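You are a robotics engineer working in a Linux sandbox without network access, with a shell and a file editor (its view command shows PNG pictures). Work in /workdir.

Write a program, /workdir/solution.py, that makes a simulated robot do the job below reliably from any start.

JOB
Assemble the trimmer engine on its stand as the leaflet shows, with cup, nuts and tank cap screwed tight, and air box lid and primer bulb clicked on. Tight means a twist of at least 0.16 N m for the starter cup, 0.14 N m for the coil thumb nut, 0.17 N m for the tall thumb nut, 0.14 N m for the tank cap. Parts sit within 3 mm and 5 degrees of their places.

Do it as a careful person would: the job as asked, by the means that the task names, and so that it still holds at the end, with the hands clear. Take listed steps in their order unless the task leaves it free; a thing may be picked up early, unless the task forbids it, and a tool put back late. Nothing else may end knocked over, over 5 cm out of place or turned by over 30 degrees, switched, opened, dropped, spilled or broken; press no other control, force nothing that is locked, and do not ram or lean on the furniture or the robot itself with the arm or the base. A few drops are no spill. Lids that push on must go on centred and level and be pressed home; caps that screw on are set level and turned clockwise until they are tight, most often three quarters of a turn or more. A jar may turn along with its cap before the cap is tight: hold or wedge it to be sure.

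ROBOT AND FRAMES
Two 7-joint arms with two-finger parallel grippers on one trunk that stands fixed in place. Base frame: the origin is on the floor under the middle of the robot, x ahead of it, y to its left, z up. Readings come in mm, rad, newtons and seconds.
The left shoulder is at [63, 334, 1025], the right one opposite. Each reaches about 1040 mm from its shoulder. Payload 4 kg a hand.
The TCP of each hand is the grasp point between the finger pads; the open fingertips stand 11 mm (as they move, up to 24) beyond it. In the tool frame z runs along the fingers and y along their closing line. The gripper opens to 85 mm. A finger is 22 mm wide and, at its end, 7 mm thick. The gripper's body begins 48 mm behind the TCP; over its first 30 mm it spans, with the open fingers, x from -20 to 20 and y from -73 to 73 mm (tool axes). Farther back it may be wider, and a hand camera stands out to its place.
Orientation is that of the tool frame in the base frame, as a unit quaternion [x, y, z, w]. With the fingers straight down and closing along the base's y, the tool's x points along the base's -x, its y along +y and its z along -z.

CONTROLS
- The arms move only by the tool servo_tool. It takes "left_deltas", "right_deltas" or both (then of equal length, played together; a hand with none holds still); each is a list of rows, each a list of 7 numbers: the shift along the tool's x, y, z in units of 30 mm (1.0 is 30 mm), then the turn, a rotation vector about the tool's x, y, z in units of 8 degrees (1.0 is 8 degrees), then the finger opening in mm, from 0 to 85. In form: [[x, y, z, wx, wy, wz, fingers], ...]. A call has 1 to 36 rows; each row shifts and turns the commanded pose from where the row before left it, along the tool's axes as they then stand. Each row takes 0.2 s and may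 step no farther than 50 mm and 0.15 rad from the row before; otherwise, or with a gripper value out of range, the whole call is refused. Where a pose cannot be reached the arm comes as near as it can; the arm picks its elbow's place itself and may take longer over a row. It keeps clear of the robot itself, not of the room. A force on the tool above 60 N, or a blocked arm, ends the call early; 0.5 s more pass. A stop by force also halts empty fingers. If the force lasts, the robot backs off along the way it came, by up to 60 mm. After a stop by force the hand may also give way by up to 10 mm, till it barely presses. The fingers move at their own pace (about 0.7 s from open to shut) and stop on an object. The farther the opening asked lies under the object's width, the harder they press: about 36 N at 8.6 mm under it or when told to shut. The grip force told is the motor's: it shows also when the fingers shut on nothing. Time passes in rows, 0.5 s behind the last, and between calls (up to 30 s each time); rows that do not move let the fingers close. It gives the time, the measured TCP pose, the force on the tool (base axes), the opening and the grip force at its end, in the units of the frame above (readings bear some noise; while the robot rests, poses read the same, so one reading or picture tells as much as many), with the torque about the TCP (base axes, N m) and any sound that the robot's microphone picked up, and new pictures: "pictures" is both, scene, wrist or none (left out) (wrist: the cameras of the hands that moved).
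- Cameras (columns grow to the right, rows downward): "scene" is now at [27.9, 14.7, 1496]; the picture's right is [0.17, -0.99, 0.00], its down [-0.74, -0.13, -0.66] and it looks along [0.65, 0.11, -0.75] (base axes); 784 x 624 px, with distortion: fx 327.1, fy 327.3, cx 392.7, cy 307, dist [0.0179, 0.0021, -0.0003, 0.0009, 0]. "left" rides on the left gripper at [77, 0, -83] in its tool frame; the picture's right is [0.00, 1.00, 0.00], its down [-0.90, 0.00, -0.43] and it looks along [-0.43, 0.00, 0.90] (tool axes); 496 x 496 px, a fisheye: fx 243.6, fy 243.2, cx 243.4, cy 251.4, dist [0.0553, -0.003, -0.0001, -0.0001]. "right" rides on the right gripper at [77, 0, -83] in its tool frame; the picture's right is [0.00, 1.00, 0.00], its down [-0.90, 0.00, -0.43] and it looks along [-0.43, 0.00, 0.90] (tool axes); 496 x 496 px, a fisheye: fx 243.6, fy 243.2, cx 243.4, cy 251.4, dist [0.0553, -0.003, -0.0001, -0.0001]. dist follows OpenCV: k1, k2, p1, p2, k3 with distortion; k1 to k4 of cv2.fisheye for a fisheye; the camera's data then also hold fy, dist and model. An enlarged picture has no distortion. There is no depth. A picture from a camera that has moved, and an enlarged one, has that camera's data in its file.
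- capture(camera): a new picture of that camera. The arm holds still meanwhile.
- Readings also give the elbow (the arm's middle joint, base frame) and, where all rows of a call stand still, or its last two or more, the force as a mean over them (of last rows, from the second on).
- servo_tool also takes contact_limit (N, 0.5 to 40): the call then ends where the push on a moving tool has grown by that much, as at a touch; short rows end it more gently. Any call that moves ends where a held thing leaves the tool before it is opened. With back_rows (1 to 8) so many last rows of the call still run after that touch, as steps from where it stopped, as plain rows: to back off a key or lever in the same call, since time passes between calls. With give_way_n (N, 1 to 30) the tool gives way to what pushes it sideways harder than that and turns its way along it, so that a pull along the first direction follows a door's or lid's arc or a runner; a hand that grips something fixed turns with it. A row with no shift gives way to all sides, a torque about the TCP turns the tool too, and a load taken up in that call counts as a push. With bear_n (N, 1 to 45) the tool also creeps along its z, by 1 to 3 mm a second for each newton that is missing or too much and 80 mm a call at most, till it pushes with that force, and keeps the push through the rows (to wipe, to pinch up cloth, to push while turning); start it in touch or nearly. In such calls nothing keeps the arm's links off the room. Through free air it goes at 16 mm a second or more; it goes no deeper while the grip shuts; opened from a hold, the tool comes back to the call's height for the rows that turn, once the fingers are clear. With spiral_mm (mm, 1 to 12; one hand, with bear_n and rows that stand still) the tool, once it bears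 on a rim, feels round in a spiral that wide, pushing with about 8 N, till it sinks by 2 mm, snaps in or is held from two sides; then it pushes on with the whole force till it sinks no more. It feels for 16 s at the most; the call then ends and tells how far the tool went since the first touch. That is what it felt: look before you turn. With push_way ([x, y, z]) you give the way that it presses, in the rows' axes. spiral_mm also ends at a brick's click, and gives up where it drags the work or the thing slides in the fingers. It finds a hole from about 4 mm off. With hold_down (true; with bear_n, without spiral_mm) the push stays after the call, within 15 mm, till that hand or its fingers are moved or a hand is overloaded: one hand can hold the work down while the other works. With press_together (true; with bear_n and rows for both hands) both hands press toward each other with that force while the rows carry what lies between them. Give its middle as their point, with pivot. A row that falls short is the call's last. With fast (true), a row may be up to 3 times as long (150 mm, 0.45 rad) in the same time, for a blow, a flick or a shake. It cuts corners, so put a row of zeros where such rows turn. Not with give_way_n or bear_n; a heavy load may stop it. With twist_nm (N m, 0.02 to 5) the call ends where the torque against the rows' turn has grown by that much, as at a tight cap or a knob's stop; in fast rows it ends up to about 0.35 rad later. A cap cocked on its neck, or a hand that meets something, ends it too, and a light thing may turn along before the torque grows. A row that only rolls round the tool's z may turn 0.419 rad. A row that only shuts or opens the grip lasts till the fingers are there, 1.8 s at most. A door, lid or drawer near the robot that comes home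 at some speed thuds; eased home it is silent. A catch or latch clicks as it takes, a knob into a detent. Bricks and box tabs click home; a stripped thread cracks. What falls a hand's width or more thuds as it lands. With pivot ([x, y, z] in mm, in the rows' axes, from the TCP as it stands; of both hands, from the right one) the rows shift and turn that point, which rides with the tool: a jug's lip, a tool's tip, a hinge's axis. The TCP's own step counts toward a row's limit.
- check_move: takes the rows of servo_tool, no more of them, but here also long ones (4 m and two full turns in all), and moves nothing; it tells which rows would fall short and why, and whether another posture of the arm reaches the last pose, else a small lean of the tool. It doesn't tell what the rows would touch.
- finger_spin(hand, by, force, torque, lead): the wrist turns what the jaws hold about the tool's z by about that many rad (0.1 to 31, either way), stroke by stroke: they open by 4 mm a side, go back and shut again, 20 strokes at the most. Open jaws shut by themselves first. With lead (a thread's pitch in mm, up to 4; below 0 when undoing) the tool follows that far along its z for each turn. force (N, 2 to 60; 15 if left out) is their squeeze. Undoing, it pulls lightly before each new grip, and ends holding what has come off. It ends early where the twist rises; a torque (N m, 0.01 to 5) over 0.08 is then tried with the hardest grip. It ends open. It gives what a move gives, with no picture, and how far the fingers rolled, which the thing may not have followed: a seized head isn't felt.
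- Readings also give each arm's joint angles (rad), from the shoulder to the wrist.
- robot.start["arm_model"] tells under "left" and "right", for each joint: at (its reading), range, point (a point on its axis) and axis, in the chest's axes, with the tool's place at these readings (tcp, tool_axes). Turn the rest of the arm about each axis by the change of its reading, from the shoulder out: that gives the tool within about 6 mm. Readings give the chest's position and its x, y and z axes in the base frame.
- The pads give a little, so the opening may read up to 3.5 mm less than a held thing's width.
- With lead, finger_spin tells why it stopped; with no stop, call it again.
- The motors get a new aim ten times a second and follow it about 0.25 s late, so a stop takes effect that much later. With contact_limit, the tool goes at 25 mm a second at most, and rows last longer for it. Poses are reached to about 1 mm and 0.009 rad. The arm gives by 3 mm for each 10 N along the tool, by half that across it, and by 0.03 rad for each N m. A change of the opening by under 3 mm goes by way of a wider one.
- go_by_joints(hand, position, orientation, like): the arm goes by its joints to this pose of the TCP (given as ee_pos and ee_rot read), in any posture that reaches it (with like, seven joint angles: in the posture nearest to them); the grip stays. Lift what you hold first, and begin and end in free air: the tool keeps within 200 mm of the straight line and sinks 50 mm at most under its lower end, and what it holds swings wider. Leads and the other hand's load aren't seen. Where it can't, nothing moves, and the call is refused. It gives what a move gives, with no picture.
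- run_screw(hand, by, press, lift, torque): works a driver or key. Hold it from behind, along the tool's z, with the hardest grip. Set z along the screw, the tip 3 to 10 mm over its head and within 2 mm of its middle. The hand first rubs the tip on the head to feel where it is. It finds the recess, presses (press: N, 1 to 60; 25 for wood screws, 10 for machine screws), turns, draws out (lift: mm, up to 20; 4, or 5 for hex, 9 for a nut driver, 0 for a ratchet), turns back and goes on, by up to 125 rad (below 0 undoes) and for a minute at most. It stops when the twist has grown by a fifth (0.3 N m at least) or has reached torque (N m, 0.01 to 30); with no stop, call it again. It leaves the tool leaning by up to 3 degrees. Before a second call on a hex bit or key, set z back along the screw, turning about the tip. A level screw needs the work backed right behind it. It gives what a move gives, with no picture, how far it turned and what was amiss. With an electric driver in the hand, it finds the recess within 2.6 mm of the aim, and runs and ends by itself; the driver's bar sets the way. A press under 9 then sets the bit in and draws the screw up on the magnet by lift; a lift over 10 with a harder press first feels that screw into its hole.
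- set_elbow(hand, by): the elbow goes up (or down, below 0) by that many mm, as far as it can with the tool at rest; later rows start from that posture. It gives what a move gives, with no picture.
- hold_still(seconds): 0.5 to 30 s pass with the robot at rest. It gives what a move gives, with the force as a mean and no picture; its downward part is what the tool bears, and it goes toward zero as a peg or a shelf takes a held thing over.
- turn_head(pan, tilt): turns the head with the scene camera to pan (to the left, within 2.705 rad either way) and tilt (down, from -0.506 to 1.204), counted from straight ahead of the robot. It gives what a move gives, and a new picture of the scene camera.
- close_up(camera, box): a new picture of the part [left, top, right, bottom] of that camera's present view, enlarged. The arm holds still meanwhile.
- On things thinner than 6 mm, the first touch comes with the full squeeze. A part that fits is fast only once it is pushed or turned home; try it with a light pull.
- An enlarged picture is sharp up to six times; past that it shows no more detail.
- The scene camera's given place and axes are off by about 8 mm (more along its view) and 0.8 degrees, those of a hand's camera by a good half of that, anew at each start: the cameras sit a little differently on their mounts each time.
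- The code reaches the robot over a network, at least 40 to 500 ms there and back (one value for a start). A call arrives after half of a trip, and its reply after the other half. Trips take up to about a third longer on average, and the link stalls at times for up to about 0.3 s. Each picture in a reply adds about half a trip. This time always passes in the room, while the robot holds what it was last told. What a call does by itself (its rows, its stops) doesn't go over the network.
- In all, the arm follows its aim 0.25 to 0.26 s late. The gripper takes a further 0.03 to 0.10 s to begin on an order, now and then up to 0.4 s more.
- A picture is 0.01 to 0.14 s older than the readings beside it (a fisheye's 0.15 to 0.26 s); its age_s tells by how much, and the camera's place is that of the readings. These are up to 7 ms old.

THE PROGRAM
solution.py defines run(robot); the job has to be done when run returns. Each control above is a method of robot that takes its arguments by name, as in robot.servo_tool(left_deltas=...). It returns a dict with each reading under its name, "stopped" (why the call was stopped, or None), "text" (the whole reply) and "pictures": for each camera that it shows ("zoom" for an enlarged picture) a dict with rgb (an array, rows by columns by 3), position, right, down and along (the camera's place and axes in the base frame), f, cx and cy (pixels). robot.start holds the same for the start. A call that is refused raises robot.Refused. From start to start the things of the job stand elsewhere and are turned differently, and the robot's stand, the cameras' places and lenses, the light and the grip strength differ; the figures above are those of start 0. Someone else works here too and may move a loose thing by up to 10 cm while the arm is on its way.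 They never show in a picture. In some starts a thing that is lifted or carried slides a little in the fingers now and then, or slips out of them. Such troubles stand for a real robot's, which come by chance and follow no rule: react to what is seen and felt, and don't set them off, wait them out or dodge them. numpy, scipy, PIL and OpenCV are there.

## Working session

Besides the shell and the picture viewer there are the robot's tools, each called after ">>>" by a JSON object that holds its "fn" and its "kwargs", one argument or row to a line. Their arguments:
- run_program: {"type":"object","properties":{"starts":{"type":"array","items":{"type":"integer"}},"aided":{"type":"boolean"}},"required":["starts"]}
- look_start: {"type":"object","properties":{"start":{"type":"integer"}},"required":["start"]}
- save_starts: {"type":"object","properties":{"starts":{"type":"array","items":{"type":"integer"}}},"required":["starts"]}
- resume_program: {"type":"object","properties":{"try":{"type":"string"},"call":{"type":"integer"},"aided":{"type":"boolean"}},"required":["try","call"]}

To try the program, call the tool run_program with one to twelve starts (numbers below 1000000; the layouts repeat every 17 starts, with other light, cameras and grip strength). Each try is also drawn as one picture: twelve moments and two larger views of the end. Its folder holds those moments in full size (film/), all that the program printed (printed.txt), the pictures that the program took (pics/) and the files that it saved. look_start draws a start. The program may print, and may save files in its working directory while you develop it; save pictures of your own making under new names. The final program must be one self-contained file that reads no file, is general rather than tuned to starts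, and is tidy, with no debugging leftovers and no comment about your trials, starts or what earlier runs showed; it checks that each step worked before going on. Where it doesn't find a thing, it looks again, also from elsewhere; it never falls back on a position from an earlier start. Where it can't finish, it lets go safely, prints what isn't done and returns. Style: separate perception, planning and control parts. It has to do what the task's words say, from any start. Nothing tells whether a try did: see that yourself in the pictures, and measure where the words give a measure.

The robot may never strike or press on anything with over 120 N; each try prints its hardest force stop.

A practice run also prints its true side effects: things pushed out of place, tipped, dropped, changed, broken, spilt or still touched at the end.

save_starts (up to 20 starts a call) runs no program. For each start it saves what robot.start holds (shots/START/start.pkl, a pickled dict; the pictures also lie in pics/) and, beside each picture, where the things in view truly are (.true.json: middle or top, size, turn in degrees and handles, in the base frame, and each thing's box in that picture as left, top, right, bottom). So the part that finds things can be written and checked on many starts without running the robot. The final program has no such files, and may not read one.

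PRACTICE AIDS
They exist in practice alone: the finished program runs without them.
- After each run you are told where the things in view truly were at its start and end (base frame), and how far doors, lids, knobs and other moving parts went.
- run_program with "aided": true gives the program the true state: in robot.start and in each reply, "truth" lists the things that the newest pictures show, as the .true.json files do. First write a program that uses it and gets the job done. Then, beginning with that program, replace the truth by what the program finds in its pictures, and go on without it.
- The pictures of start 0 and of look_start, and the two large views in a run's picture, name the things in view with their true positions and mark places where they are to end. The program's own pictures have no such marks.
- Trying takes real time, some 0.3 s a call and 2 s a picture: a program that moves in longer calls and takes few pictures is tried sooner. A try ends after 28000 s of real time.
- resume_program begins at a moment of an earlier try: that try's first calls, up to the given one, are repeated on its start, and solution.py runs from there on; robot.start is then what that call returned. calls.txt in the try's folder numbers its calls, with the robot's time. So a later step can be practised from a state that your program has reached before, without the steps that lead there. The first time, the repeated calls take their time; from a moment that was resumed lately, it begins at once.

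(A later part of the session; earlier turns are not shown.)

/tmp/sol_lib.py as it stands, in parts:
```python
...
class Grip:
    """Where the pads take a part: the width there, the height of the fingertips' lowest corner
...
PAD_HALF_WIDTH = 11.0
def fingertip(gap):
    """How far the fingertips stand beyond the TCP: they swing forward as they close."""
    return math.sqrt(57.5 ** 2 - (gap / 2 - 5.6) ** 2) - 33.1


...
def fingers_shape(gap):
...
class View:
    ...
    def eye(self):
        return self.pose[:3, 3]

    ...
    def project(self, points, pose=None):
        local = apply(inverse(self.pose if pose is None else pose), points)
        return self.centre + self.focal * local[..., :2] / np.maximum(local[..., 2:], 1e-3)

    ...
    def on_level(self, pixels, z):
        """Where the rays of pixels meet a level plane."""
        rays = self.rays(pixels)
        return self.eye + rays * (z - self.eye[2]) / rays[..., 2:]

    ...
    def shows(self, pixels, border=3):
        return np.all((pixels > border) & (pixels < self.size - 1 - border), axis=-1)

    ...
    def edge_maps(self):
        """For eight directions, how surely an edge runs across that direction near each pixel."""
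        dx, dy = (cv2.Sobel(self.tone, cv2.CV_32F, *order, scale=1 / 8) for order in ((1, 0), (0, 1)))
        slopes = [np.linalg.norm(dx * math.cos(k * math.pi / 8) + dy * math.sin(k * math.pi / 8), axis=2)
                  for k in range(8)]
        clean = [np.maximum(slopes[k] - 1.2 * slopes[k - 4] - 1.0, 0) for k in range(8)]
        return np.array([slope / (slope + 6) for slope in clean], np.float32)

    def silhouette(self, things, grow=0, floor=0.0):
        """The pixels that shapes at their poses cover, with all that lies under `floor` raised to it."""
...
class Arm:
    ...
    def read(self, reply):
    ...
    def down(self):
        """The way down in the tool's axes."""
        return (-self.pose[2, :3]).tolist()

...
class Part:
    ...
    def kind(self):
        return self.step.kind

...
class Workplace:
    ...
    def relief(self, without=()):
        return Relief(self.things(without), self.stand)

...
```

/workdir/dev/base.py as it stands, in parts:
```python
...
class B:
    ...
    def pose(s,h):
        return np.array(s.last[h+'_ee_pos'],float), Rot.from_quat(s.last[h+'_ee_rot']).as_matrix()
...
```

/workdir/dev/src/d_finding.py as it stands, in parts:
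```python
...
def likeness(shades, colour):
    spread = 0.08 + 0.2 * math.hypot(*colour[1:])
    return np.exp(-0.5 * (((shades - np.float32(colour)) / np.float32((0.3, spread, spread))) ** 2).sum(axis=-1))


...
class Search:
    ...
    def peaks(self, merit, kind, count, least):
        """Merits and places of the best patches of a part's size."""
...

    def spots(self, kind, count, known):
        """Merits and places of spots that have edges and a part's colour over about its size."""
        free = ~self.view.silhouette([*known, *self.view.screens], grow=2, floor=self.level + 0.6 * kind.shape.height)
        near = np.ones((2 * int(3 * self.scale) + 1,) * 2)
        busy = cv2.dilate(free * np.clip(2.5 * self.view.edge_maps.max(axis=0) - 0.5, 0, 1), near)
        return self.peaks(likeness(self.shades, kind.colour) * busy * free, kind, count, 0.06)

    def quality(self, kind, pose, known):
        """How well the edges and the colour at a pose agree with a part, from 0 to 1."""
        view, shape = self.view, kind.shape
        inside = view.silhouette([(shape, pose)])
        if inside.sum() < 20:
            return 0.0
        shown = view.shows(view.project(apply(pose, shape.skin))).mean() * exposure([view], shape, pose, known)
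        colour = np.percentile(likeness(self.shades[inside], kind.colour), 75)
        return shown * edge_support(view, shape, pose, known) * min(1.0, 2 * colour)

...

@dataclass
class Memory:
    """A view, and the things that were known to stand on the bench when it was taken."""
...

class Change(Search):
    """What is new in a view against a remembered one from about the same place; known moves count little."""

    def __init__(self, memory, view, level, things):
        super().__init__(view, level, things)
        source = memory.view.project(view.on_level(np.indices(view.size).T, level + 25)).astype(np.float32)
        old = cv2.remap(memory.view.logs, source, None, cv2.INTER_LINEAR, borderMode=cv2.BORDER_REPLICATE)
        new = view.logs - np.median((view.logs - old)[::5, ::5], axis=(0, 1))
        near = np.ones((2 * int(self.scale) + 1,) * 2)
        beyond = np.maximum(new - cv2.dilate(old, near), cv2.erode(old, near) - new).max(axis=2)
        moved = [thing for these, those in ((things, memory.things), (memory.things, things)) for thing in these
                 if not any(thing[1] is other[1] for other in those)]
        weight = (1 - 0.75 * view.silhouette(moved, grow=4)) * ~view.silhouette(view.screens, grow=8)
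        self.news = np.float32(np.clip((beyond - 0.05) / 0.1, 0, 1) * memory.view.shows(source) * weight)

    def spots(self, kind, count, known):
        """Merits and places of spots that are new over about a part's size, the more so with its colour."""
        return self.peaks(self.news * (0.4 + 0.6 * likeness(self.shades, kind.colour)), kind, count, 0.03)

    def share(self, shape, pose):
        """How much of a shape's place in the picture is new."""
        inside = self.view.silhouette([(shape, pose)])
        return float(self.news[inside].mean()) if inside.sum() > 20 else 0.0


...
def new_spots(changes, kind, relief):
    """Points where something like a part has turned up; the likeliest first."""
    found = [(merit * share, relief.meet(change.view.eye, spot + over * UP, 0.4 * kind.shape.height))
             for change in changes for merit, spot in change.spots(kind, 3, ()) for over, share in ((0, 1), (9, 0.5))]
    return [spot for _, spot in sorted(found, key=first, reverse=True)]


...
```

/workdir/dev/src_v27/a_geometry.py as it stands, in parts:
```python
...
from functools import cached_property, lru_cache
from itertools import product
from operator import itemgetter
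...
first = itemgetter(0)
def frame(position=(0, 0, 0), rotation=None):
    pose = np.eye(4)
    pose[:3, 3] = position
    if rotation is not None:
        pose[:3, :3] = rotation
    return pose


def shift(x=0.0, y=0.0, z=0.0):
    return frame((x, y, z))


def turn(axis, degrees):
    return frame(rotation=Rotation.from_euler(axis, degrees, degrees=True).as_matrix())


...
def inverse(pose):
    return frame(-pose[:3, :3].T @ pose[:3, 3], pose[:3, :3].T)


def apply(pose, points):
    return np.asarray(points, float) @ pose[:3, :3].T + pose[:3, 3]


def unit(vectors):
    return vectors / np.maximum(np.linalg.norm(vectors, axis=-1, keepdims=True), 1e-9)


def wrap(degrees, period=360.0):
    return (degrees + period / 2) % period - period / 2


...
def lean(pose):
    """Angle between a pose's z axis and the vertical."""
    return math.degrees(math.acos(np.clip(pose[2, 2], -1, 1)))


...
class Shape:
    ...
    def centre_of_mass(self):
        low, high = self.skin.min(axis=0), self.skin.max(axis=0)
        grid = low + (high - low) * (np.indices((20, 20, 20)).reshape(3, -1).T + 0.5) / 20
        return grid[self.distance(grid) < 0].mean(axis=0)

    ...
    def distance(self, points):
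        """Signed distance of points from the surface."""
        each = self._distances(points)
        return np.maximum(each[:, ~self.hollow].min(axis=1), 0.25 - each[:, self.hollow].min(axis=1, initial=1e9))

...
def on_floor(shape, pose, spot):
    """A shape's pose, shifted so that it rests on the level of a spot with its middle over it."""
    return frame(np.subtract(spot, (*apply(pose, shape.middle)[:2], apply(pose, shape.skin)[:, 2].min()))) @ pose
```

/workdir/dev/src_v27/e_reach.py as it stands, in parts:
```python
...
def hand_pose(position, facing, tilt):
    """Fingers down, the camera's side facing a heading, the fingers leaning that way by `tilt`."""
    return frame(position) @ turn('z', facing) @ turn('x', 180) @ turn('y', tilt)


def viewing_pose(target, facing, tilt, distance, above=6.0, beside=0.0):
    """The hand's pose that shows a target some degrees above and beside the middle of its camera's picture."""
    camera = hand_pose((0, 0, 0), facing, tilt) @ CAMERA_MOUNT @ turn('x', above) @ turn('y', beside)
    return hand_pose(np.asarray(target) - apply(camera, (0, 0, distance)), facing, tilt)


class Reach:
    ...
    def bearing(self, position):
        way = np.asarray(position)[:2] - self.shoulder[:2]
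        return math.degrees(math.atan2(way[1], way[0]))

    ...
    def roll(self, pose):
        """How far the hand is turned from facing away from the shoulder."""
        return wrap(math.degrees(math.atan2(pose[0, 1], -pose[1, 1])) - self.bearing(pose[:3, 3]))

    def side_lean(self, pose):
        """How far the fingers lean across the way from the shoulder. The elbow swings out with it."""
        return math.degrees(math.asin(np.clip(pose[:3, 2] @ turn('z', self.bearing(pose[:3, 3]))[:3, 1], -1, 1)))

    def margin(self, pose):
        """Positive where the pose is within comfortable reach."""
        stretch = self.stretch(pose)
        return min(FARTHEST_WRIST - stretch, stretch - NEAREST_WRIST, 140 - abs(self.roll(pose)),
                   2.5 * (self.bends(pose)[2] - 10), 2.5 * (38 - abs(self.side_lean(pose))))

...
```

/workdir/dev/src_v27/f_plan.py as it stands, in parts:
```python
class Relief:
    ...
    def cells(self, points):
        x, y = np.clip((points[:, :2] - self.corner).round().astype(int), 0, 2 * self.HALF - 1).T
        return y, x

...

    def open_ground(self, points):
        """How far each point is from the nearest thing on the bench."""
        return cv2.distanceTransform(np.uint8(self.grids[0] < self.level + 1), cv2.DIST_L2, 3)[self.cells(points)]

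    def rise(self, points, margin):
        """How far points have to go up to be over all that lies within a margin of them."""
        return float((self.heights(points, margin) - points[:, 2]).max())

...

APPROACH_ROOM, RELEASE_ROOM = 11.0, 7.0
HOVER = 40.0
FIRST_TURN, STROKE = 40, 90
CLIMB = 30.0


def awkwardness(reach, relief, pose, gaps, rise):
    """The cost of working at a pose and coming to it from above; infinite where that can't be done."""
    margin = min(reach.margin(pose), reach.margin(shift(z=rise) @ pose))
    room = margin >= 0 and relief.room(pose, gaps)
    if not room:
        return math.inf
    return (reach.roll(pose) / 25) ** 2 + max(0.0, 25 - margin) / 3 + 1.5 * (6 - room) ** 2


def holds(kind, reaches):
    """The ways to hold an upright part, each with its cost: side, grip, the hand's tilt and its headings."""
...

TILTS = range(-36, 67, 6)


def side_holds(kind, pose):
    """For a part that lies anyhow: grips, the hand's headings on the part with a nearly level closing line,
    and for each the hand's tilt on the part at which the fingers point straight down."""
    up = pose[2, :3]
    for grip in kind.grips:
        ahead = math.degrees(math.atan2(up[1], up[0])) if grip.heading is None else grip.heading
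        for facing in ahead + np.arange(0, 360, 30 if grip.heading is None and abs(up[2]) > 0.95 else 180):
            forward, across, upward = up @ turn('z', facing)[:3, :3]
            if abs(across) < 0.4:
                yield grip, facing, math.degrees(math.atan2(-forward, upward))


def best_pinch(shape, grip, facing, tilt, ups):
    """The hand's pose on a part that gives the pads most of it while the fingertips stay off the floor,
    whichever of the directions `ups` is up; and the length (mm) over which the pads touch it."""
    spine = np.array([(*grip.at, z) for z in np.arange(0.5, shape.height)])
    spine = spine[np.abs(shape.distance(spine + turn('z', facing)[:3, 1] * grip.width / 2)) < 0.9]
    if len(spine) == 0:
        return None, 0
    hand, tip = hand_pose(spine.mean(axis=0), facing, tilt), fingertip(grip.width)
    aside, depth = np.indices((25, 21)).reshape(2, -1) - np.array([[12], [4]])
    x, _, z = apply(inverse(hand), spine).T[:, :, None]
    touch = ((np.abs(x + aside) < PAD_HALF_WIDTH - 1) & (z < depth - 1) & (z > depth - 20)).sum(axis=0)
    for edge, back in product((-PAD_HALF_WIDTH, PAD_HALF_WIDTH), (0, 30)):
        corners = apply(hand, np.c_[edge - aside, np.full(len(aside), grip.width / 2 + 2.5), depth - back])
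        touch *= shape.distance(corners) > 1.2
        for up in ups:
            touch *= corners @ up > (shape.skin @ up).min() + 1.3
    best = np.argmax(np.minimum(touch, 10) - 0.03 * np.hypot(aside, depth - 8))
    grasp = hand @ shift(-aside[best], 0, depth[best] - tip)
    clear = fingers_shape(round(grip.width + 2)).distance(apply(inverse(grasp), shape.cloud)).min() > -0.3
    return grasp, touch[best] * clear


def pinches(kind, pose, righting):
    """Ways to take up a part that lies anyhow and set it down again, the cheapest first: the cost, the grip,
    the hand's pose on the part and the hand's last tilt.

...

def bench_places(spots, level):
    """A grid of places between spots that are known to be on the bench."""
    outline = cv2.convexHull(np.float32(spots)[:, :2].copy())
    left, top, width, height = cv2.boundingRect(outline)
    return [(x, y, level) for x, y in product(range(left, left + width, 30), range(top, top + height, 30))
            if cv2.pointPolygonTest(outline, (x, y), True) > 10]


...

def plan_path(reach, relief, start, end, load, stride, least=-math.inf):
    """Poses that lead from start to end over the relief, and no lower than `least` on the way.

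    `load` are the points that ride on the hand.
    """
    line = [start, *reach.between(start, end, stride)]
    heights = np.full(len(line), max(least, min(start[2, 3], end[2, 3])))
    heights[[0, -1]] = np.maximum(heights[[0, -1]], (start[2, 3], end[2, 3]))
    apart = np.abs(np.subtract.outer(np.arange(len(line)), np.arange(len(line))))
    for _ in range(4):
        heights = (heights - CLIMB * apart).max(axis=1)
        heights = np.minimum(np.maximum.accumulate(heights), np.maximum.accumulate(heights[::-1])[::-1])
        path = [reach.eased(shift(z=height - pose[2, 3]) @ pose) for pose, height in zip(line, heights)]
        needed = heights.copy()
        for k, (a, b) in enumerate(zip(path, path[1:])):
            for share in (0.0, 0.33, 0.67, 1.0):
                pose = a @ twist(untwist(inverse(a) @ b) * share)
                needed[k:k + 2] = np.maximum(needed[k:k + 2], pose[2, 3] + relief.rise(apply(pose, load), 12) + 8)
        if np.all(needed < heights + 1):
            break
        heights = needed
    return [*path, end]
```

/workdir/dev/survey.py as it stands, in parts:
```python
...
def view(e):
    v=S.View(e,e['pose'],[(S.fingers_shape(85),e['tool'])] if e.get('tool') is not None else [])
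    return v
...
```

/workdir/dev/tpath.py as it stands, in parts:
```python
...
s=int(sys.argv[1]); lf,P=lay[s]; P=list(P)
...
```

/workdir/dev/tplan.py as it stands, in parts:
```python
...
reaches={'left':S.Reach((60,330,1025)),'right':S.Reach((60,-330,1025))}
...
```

View /workdir/dev/m.png

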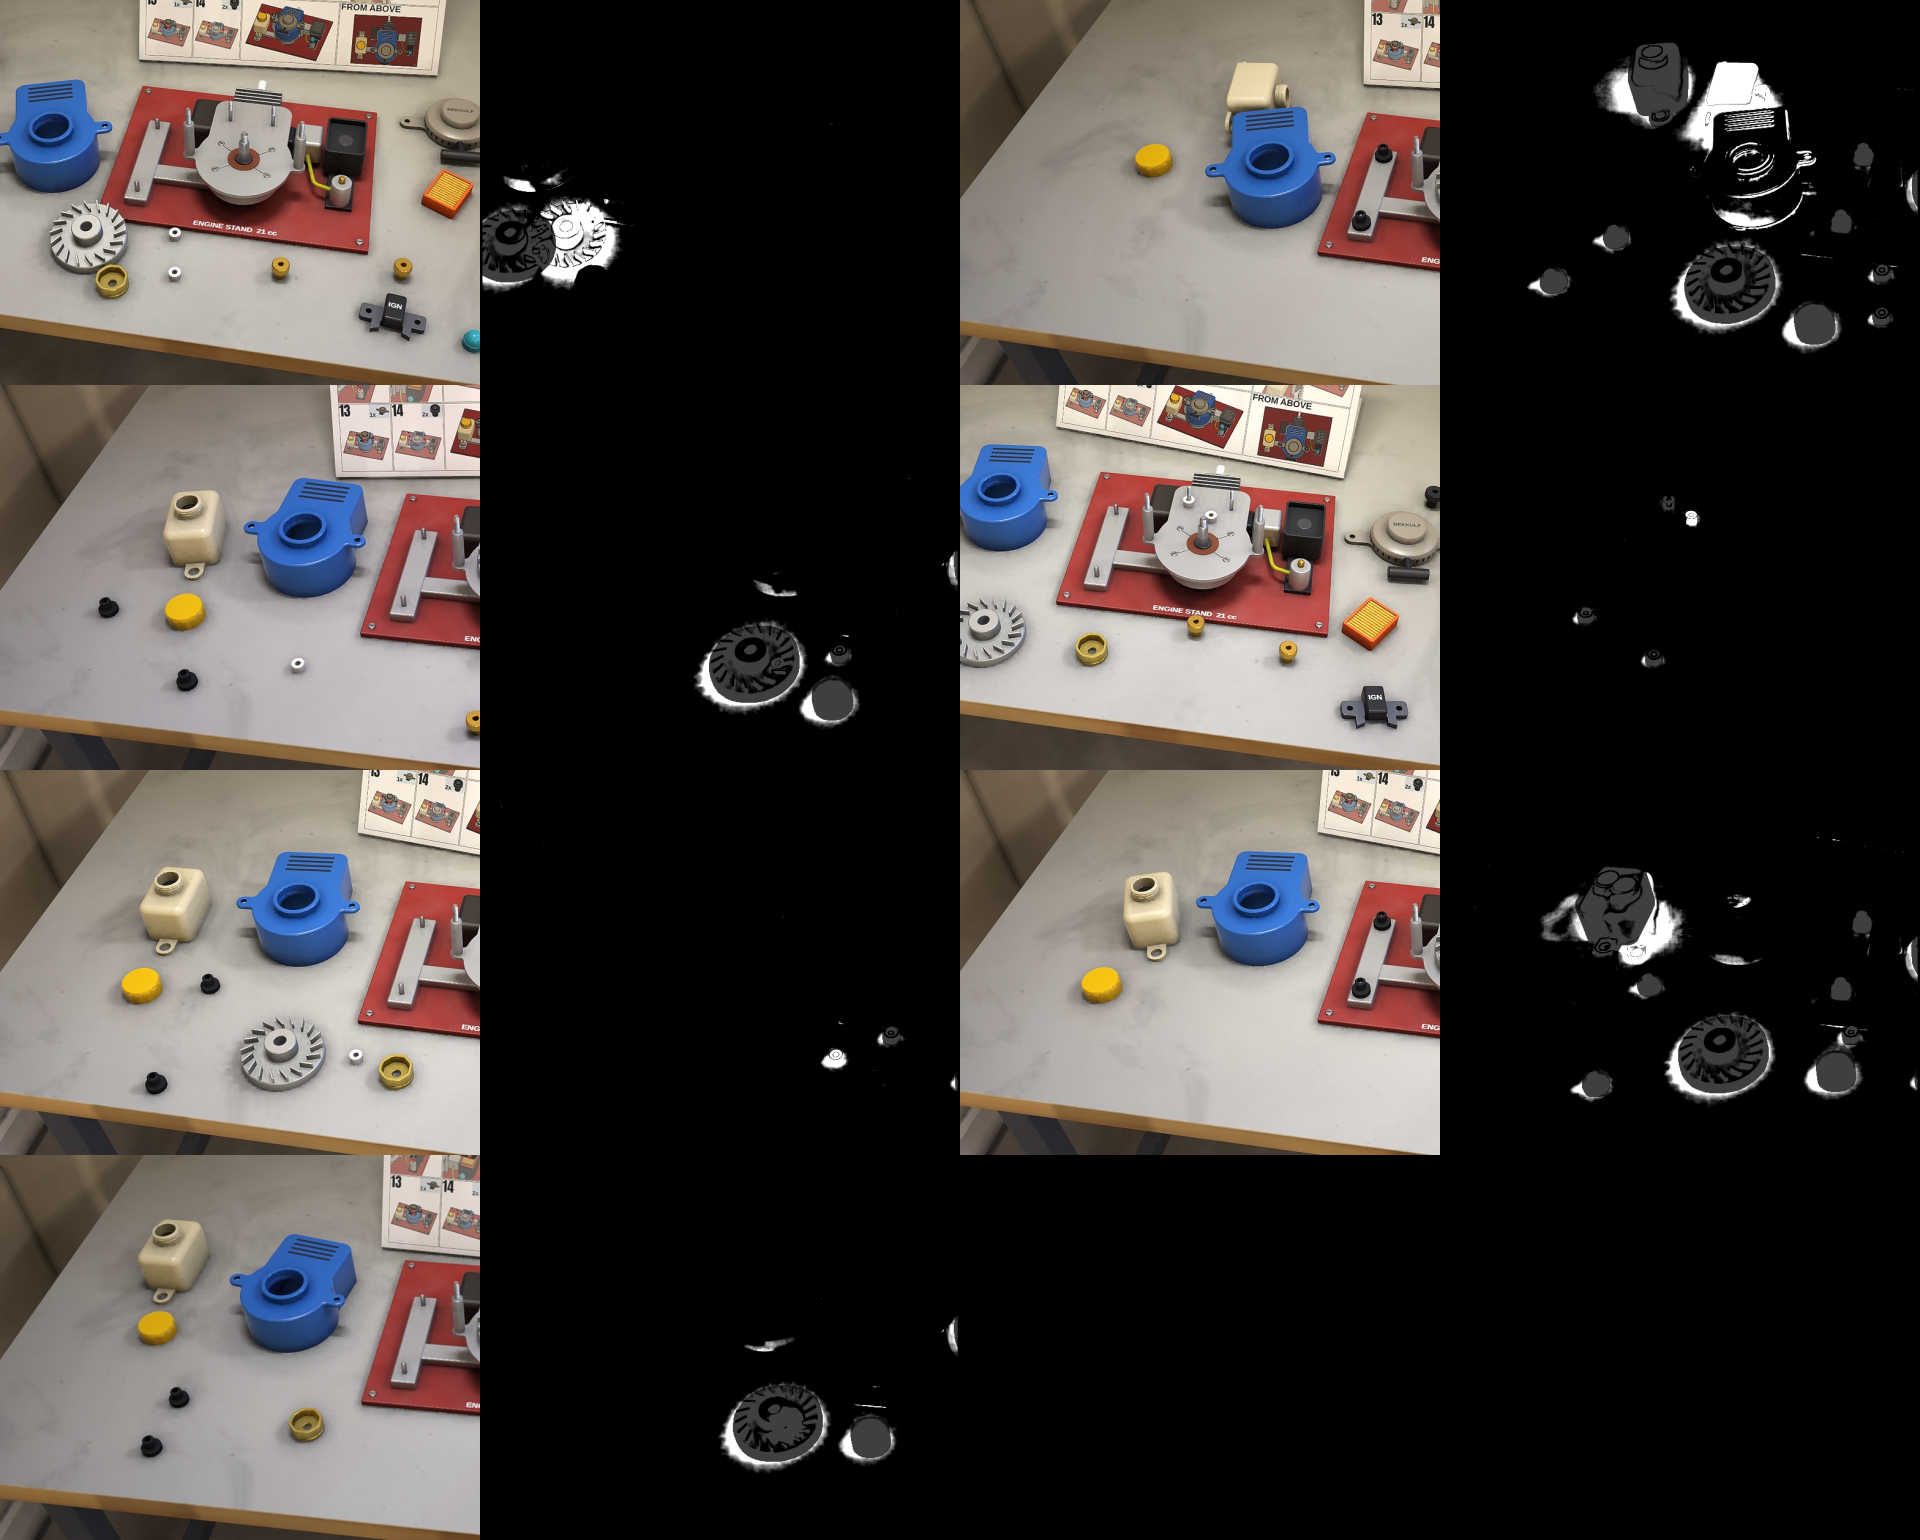

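```bash
cd /workdir/dev; cat > ed.py <<'EOF'
def sub(f,a,b,cnt=1):
    f='/workdir/dev/src/'+f; s=open(f).read(); assert s.count(a)>=1,(f,a[:60]); open(f,'w').write(s.replace(a,b,cnt))
def between(f,a,b,new):
    f='/workdir/dev/src/'+f; s=open(f).read(); i=s.index(a); j=s.index(b,i) if b else len(s); open(f,'w').write(s[:i]+new+s[j:])
EOF
python3 - <<'EOF'
from ed import *
f='d_finding.py'
between(f,'    def spots(self, kind, count, known):','    def quality(','''    def near_edges(self, within, mask=1):
        """For each pixel, how surely an edge of the masked picture lies within some mm of it."""
        edges = mask * np.clip(2.5 * self.view.edge_maps.max(axis=0) - 0.5, 0, 1)
        return cv2.dilate(edges, np.ones((2 * int(within * self.scale) + 1,) * 2))

    def spots(self, kind, count, known):
        """Merits and places of spots that have edges and a part's colour over about its size."""
        free = ~self.view.silhouette([*known, *self.view.screens], grow=2, floor=self.level + 0.6 * kind.shape.height)
        return self.peaks(likeness(self.shades, kind.colour) * self.near_edges(3, free) * free, kind, count, 0.06)

''')
between(f,'class Change(Search):','    def share(','''class Change(Search):
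    """What is new in a view against a remembered one from about the same place; known things count little."""

    def __init__(self, memory, view, level, things):
        super().__init__(view, level, things)
        source = memory.view.project(view.on_level(np.indices(view.size).T, level + 25)).astype(np.float32)
        old = cv2.remap(memory.view.logs, source, None, cv2.INTER_LINEAR, borderMode=cv2.BORDER_REPLICATE)
        new = view.logs - np.median((view.logs - old)[::5, ::5], axis=(0, 1))
        near = np.ones((2 * int(self.scale) + 1,) * 2)
        beyond = np.maximum(new - cv2.dilate(old, near), cv2.erode(old, near) - new).max(axis=2)
        arrived = [thing for thing in things if not any(thing[1] is other[1] for other in memory.things)]
        weight = (1 - 0.75 * view.silhouette(arrived, grow=4)) * ~view.silhouette(view.screens, grow=8)
        self.news = np.float32(np.clip((beyond - 0.05) / 0.1, 0, 1) * memory.view.shows(source) * weight)

    def spots(self, kind, count, known=()):
        """Merits and places of spots that are new and have edges, the more so with a part's colour."""
        merit = self.news * self.near_edges(2 + 0.15 * kind.shape.size) * (0.3 + 0.7 * likeness(self.shades, kind.colour))
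        return self.peaks(merit, kind, count, 0.03)

''')
sub(f,'change.spots(kind, 3, ())','change.spots(kind, 3)')

f='e_reach.py'
sub(f,'''def viewing_pose(''','''def facing_of(pose):
    """The heading that a hand's camera side faces."""
    return math.degrees(math.atan2(pose[0, 1], -pose[1, 1]))


def viewing_pose(''')
sub(f,"wrap(math.degrees(math.atan2(pose[0, 1], -pose[1, 1])) - self.bearing(pose[:3, 3]))","wrap(facing_of(pose) - self.bearing(pose[:3, 3]))")
sub(f,"        return math.degrees(math.asin(np.clip(pose[:3, 2] @ turn('z', self.bearing(pose[:3, 3]))[:3, 1], -1, 1)))",
"""        bearing = math.radians(self.bearing(pose[:3, 3]))
        return math.degrees(math.asin(np.clip(pose[1, 2] * math.cos(bearing) - pose[0, 2] * math.sin(bearing), -1, 1)))""")

f='a_geometry.py'
sub(f,"""    return frame(rotation=Rotation.from_euler(axis, degrees, degrees=True).as_matrix())""",
"""    pose, sine, cosine = np.eye(4), math.sin(math.radians(degrees)), math.cos(math.radians(degrees))
    a, b = {'x': (1, 2), 'y': (2, 0), 'z': (0, 1)}[axis]
    pose[a, a], pose[a, b], pose[b, a], pose[b, b] = cosine, -sine, sine, cosine
    return pose""")
sub(f,"from itertools import product","from itertools import islice, product")

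f='f_plan.py'
between(f,'    def open_ground(','    def rise(','''    def open_ground(self, points, floor):
        """How far each point is from the nearest thing that stands over a floor."""
        return cv2.distanceTransform(np.uint8(self.grids[0] < floor + 2), cv2.DIST_L2, 3)[self.cells(points)]

''')
between(f,'@dataclass\nclass Plan','HOVER = 40','''APPROACH_ROOM, TIGHT_ROOM = 11.0, 7.0
''')
sub(f,'''CLIMB = 30.0
''','''CLIMB = 30.0


@dataclass
class Plan:
    """How a part is handled: the arm's side, the grip, the hand's pose on the part, the part's last pose,
    and by how much the fingers come wider than the part."""
    side: str
    grip: Grip
    grasp: np.ndarray
    goal: np.ndarray
    room: float = APPROACH_ROOM
''')
sub(f,'RELEASE_ROOM','TIGHT_ROOM')
between(f,'TILTS = range','def bench_places','''TILTS = range(-36, 67, 6)


@dataclass(eq=False)
class Pinch:
    """A hold on a part that lies anyhow: its cost, the grip, the hand's pose on the part,
    and the attitude in which the part is to be set down."""
    cost: float
    grip: Grip
    grasp: np.ndarray
    attitude: np.ndarray

    def cost_at(self, pose, reach, relief):
        return awkwardness(reach, relief, pose @ self.grasp, (self.grip.width, self.grip.width + TIGHT_ROOM), HOVER)


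def side_holds(kind, pose):
    """For a part that lies anyhow: grips, the hand's headings on the part with a nearly level closing line,
    that line's slope, and the hand's tilt on the part at which the fingers point down."""
    up = pose[2, :3]
    for grip in kind.grips:
        if grip.heading is None:
            facings = math.degrees(math.atan2(up[1], up[0])) + np.arange(0, 360, 30 if abs(up[2]) > 0.95 else 12)
        else:
            facings = grip.heading, grip.heading + 180
        for facing in facings:
            forward, across, upward = up @ turn('z', facing)[:3, :3]
            if abs(across) < 0.42:
                yield grip, facing, abs(across), math.degrees(math.atan2(-forward, upward))


def best_pinch(shape, grip, facing, tilt, ups):
    """The hand's pose on a part that gives the pads most of it while the fingertips stay off the floor,
    whichever of the directions `ups` is up; and the length (mm) over which the pads touch it."""
    spine = np.array([(*grip.at, z) for z in np.arange(0.5, shape.height)])
    spine = spine[np.abs(shape.distance(spine + turn('z', facing)[:3, 1] * grip.width / 2)) < 0.9]
    if len(spine) == 0:
        return None, 0
    hand, tip = hand_pose(spine.mean(axis=0), facing, tilt), fingertip(grip.width)
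    aside, depth = np.indices((25, 21)).reshape(2, -1) - np.array([[12], [4]])
    x, _, z = apply(inverse(hand), spine).T[:, :, None]
    touch = ((np.abs(x + aside) < PAD_HALF_WIDTH - 1) & (z < depth - 1) & (z > depth - 20)).sum(axis=0)
    for edge, back in product((-PAD_HALF_WIDTH, PAD_HALF_WIDTH), (0, 30)):
        corners = apply(hand, np.c_[edge - aside, np.full(len(aside), grip.width / 2 + 2.5), depth - back])
        touch *= shape.distance(corners) > 1.2
        for up in ups:
            slope = hand[:3, 1] @ up
            lowest = corners @ up - (grip.width / 2 + 2.5) * slope - (grip.width / 2 + 10) * abs(slope)
            touch *= lowest > (shape.skin @ up).min() + 1.3
    best = np.argmax(np.minimum(touch, 10) - 0.03 * np.hypot(aside, depth - 8))
    grasp = hand @ shift(-aside[best], 0, depth[best] - tip)
    clear = fingers_shape(round(grip.width + 2)).distance(apply(inverse(grasp), shape.cloud)).min() > -0.3
    return grasp, touch[best] * clear


def pinches(kind, pose, righting):
    """Ways to take up a part that lies anyhow, the cheapest first.

    With `righting` it is to end upright, or so nearly that it settles there; on its side if it lies upside down.
    """
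    shape, options = kind.shape, []
    foot = np.hypot(*(shape.skin[shape.skin[:, 2] < 0.5] - shape.centre_of_mass).T[:2])
    tipping = math.degrees(math.atan2(foot.min(), shape.centre_of_mass[2]))
    for grip, facing, slope, plumb in side_holds(kind, pose):
        if not righting:
            goals = [(0, plumb)]
        elif abs(plumb) > 135:
            goals = [(over / 3, side * (90 + over)) for over in (0, 12) for side in (1, -1)]
        else:
            goals = [(12 * share, np.clip(plumb, -share * tipping, share * tipping)) for share in (0, 0.25, 0.5)]
        for (cost, goal), tilt in product(goals, TILTS):
            last = wrap(plumb + tilt - goal)
            if TILTS[0] <= last <= TILTS[-1]:
                attitude = hand_pose((0, 0, 0), 0, last) @ inverse(hand_pose((0, 0, 0), facing, plumb + tilt))
                attitude = attitude if righting else pose
                grasp, touch = best_pinch(shape, grip, facing, plumb + tilt, (pose[2, :3], attitude[2, :3]))
                if touch >= 3:
                    cost += 20 * slope + 2 * max(0, 8 - touch) + ((tilt - 15) / 18) ** 2 + ((last - 15) / 18) ** 2
                    options.append(Pinch(cost, grip, grasp, attitude))
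    return sorted(options, key=lambda pinch: pinch.cost)


def plan_righting(kind, pose, places, relief, reaches):
    """A way to turn a part toward upright at one of the places on the bench; failing that, to take it
    as it lies to where that can be done, or at least to more open ground. None if there is none."""
    places = np.array(places)
    room, way = relief.open_ground(places, relief.level), np.linalg.norm(places - pose[:3, 3], axis=1)
    costs = way / 40 + np.maximum(0, 130 - room) / 20
    usable = [k for k in np.argsort(costs) if room[k] > kind.shape.size + 15 and (way[k] > 50 or lean(pose) > 20)]

    def set_downs(pinch, reach, attitude, least_way=0.0):
        """Costs and poses, at the best places first, where the hand can have the part on the bench in an attitude."""
        for k, aside in product(usable, (0, 30, -30, 60, -60, 90, -90)):
            yaw = reach.bearing(places[k]) + aside - facing_of(attitude @ pinch.grasp)
            goal = on_floor(kind.shape, turn('z', yaw) @ attitude, places[k])
            cost = pinch.cost_at(goal, reach, relief) if way[k] >= least_way else math.inf
            if cost < math.inf:
                yield costs[k] + cost, goal

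    def cheapest(options, goals):
        best, lowest = None, math.inf
        for pinch, (side, reach) in product(options, reaches.items()):
            taking = pinch.cost + pinch.cost_at(pose, reach, relief) if pinch.cost < lowest else math.inf
            for cost, goal in goals(pinch, reach) if taking < lowest else ():
                if taking + cost < lowest:
                    best, lowest = Plan(side, pinch.grip, pinch.grasp, goal, TIGHT_ROOM), taking + cost
        return best

    def stations():
        for pinch, reach in product(turning[:12], reaches.values()):
            if any(set_downs(pinch, reach, pinch.attitude)):
                yield from ((pinch.cost + cost, goal) for cost, goal in islice(set_downs(pinch, reach, pose), 8))

    turning = pinches(kind, pose, righting=True)
    plan = cheapest(turning, lambda pinch, reach: islice(set_downs(pinch, reach, pinch.attitude), 20))
    if plan is not None:
        return plan
    keeping, stops = pinches(kind, pose, righting=False), list(islice(stations(), 48))
    return (cheapest(keeping, lambda pinch, reach: ((cost + pinch.cost_at(goal, reach, relief), goal) for cost, goal in stops))
            or cheapest(keeping, lambda pinch, reach: islice(set_downs(pinch, reach, pose, 50), 20)))


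def plan_dragging(kind, pose, relief, reaches):
    """A way to drag a part that can't be gripped toward more open ground, with the shut fingertips on its top; or None."""
    points, middle = apply(pose, kind.shape.cloud), apply(pose, kind.shape.middle)
    top = points[points[:, 2] > points[:, 2].max() - 2].mean(axis=0)
    ways = np.array([turn('z', angle)[:3, 0] for angle in range(0, 360, 15)])
    room = relief.open_ground(middle + 45 * ways, points[:, 2].min())
    best, lowest = None, math.inf
    for way, free, (side, reach) in ((*option, arm) for option in zip(ways, room) for arm in reaches.items()):
        swept = np.vstack([points + length * way for length in range(5, 46, 5)])
        base = (100 * np.mean(relief.heights(swept) > swept[:, 2] + 2) - min(free, 30) / 3
                + 2 * way @ unit(middle - reach.shoulder))
        for tilt, aside in product((8, 20, 32), range(-90, 91, 30)) if base < lowest else ():
            hand = hand_pose(top, reach.bearing(top) + aside, tilt) @ shift(PAD_HALF_WIDTH - 2, 0, -fingertip(0))
            cost = base + tilt / 4 + max(awkwardness(reach, relief, frame(length * way) @ hand, (0,), HOVER) / 4
                                         for length in (0, 15, 30, 45))
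            if cost < lowest:
                best, lowest = Plan(side, Grip(0, 0, 0), inverse(pose) @ hand, frame(45 * way) @ pose, 0), cost
    return best


''')
between(f,'def plan_path(','    heights = np.full(','''def straight_line(reach, start, end):
    return [start, *reach.between(start, end, 36)]


def carrying_line(reach, relief, start, end, load, places):
    """Poses along a bow from start to end that keeps a load over the bare bench as far as may be,
    since there it can go low, and a fall does least harm."""
    def bowed(stride, pull):
        line = np.array([start, *reach.between(start, end, stride)]) if stride else straight.copy()
        share = np.linspace(0, 1, len(line))[:, None]
        line[:, :2, 3] += 4 * share * (1 - share) * pull
        return line

    def steps(line):
        return np.linalg.norm(np.diff(line[:, :2, 3], axis=0), axis=1)

    def cost(pull):
        line = bowed(0, pull)
        points = load @ line[:, :3, :3].transpose(0, 2, 1) + line[:, None, :3, 3]
        heights = relief.heights(points.reshape(-1, 3), 12).reshape(len(line), -1).max(axis=1) - relief.level
        spots, corners = line[:, :2, 3], np.array([*places, start[:3, 3], end[:3, 3]])[:, :2]
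        outside = np.maximum(corners.min(axis=0) - spots, spots - corners.max(axis=0)).max(axis=1).clip(0)
        beyond = np.array([-reach.margin(pose) for pose in line]).clip(0)
        return steps(line) @ (1 + 0.08 * heights + outside + 0.1 * beyond)[1:]

    straight, load = bowed(10, 0.0), load[::1 + len(load) // 150]
    span = np.linalg.norm((end - start)[:2, 3])
    pull = min((span * np.array(share) for share in product(np.linspace(-0.5, 0.5, 11), repeat=2)), key=cost)
    return list(bowed(20 * (span + 1) / (steps(bowed(0, pull)).sum() + 1), pull))


def plan_path(reach, relief, line, load, least=-math.inf):
    """The poses of a line, raised so that they pass over the relief, and no lower than `least` on the way.

    `load` are the points that ride on the hand.
    """
    start, end = line[0], line[-1]
''')
EOF
tail -25 src/f_plan.py; cat tpath.py tplan.py
```

```text
    return list(bowed(20 * (span + 1) / (steps(bowed(0, pull)).sum() + 1), pull))


def plan_path(reach, relief, line, load, least=-math.inf):
    """The poses of a line, raised so that they pass over the relief, and no lower than `least` on the way.

    `load` are the points that ride on the hand.
    """
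    start, end = line[0], line[-1]
    heights = np.full(len(line), max(least, min(start[2, 3], end[2, 3])))
    heights[[0, -1]] = np.maximum(heights[[0, -1]], (start[2, 3], end[2, 3]))
    apart = np.abs(np.subtract.outer(np.arange(len(line)), np.arange(len(line))))
    for _ in range(4):
        heights = (heights - CLIMB * apart).max(axis=1)
        heights = np.minimum(np.maximum.accumulate(heights), np.maximum.accumulate(heights[::-1])[::-1])
        path = [reach.eased(shift(z=height - pose[2, 3]) @ pose) for pose, height in zip(line, heights)]
        needed = heights.copy()
        for k, (a, b) in enumerate(zip(path, path[1:])):
            for share in (0.0, 0.33, 0.67, 1.0):
                pose = a @ twist(untwist(inverse(a) @ b) * share)
                needed[k:k + 2] = np.maximum(needed[k:k + 2], pose[2, 3] + relief.rise(apply(pose, load), 12) + 8)
        if np.all(needed < heights + 1):
            break
        heights = needed
    return [*path, end]
from survey import *
import time,sys
lay=pickle.load(open('layouts.pkl','rb'))
reaches={'left':S.Reach((60,330,1025)),'right':S.Reach((60,-330,1025))}
s=int(sys.argv[1]); lf,P=lay[s]; P=list(P)
for i,st in enumerate(S.STEPS):
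    things=[(S.STAND,TRUE_STAND),(S.LEAFLET,lf)]+[(x.kind.shape,p) for j,(x,p) in enumerate(zip(S.STEPS,P)) if j!=i]
    t0=time.time(); rel=S.Relief(things,TRUE_STAND); pl=S.plan_step(st,P[i],TRUE_STAND,rel,reaches); t1=time.time()
    a,b=S.shift(z=10)@P[i]@pl.grasp,S.shift(z=st.entry+12)@pl.seat@pl.grasp
    load=np.vstack([S.HAND_BODY.cloud,S.fingers_shape(round(pl.grip.width)).cloud,S.apply(S.inverse(pl.grasp),st.kind.shape.cloud)])
    path=S.plan_path(reaches[pl.side],rel,a,b,load,20)
    print(st.kind.name,'%.1f %.1f'%(t1-t0,time.time()-t1),[int((p@S.inverse(pl.grasp))[2,3]-740) for p in path]); P[i]=pl.seat
from survey import *
import time,sys
lay=pickle.load(open('layouts.pkl','rb'))
reaches={'left':S.Reach((60,330,1025)),'right':S.Reach((60,-330,1025))}
print(len(S.HAND_BODY.cloud),len(S.fingers_shape(20).cloud))
for s in (range(17) if len(sys.argv)<2 else map(int,sys.argv[1:])):
    lf,P=lay[s]; P=list(P); t0=time.time(); o=[]
    for i,st in enumerate(S.STEPS):
        things=[(S.STAND,TRUE_STAND),(S.LEAFLET,lf)]+[(x.kind.shape,p) for j,(x,p) in enumerate(zip(S.STEPS,P)) if j!=i]
        rel=S.Relief(things,TRUE_STAND)
        pl=S.plan_placing(st,P[i],TRUE_STAND@S.shift(*st.seat),rel,reaches)
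        if pl is None: o.append('%s NONE'%st.kind.name); P[i]=TRUE_STAND@S.shift(*st.seat); continue
        a,b=P[i]@pl.grasp,pl.goal@pl.grasp; r=reaches[pl.side]; w=pl.grip.width
        o.append('%s %s%d t%d r%d/%d m%d/%d'%(st.kind.name.split()[-1][:4],pl.side[0],st.kind.grips.index(pl.grip),round(180-S.lean(a)),r.roll(a),r.roll(b),rel.room(a,(w,w+11)),rel.room(b,(w,w+7))))
        P[i]=pl.goal
        if (st.thread or st.clicks) and s==0:
            f=S.plan_fastening(st,TRUE_STAND@S.shift(*st.seat),rel,reaches); b=f.goal@f.grasp; r=reaches[f.side]
            o.append('   FAST %s%d t%d r%d m%d'%(f.side[0],st.kind.grips.index(f.grip),round(180-S.lean(b)),r.roll(b),rel.room(b,(w,w+7))))
    print(s,'%.0fs'%(time.time()-t0),' | '.join(o))
```

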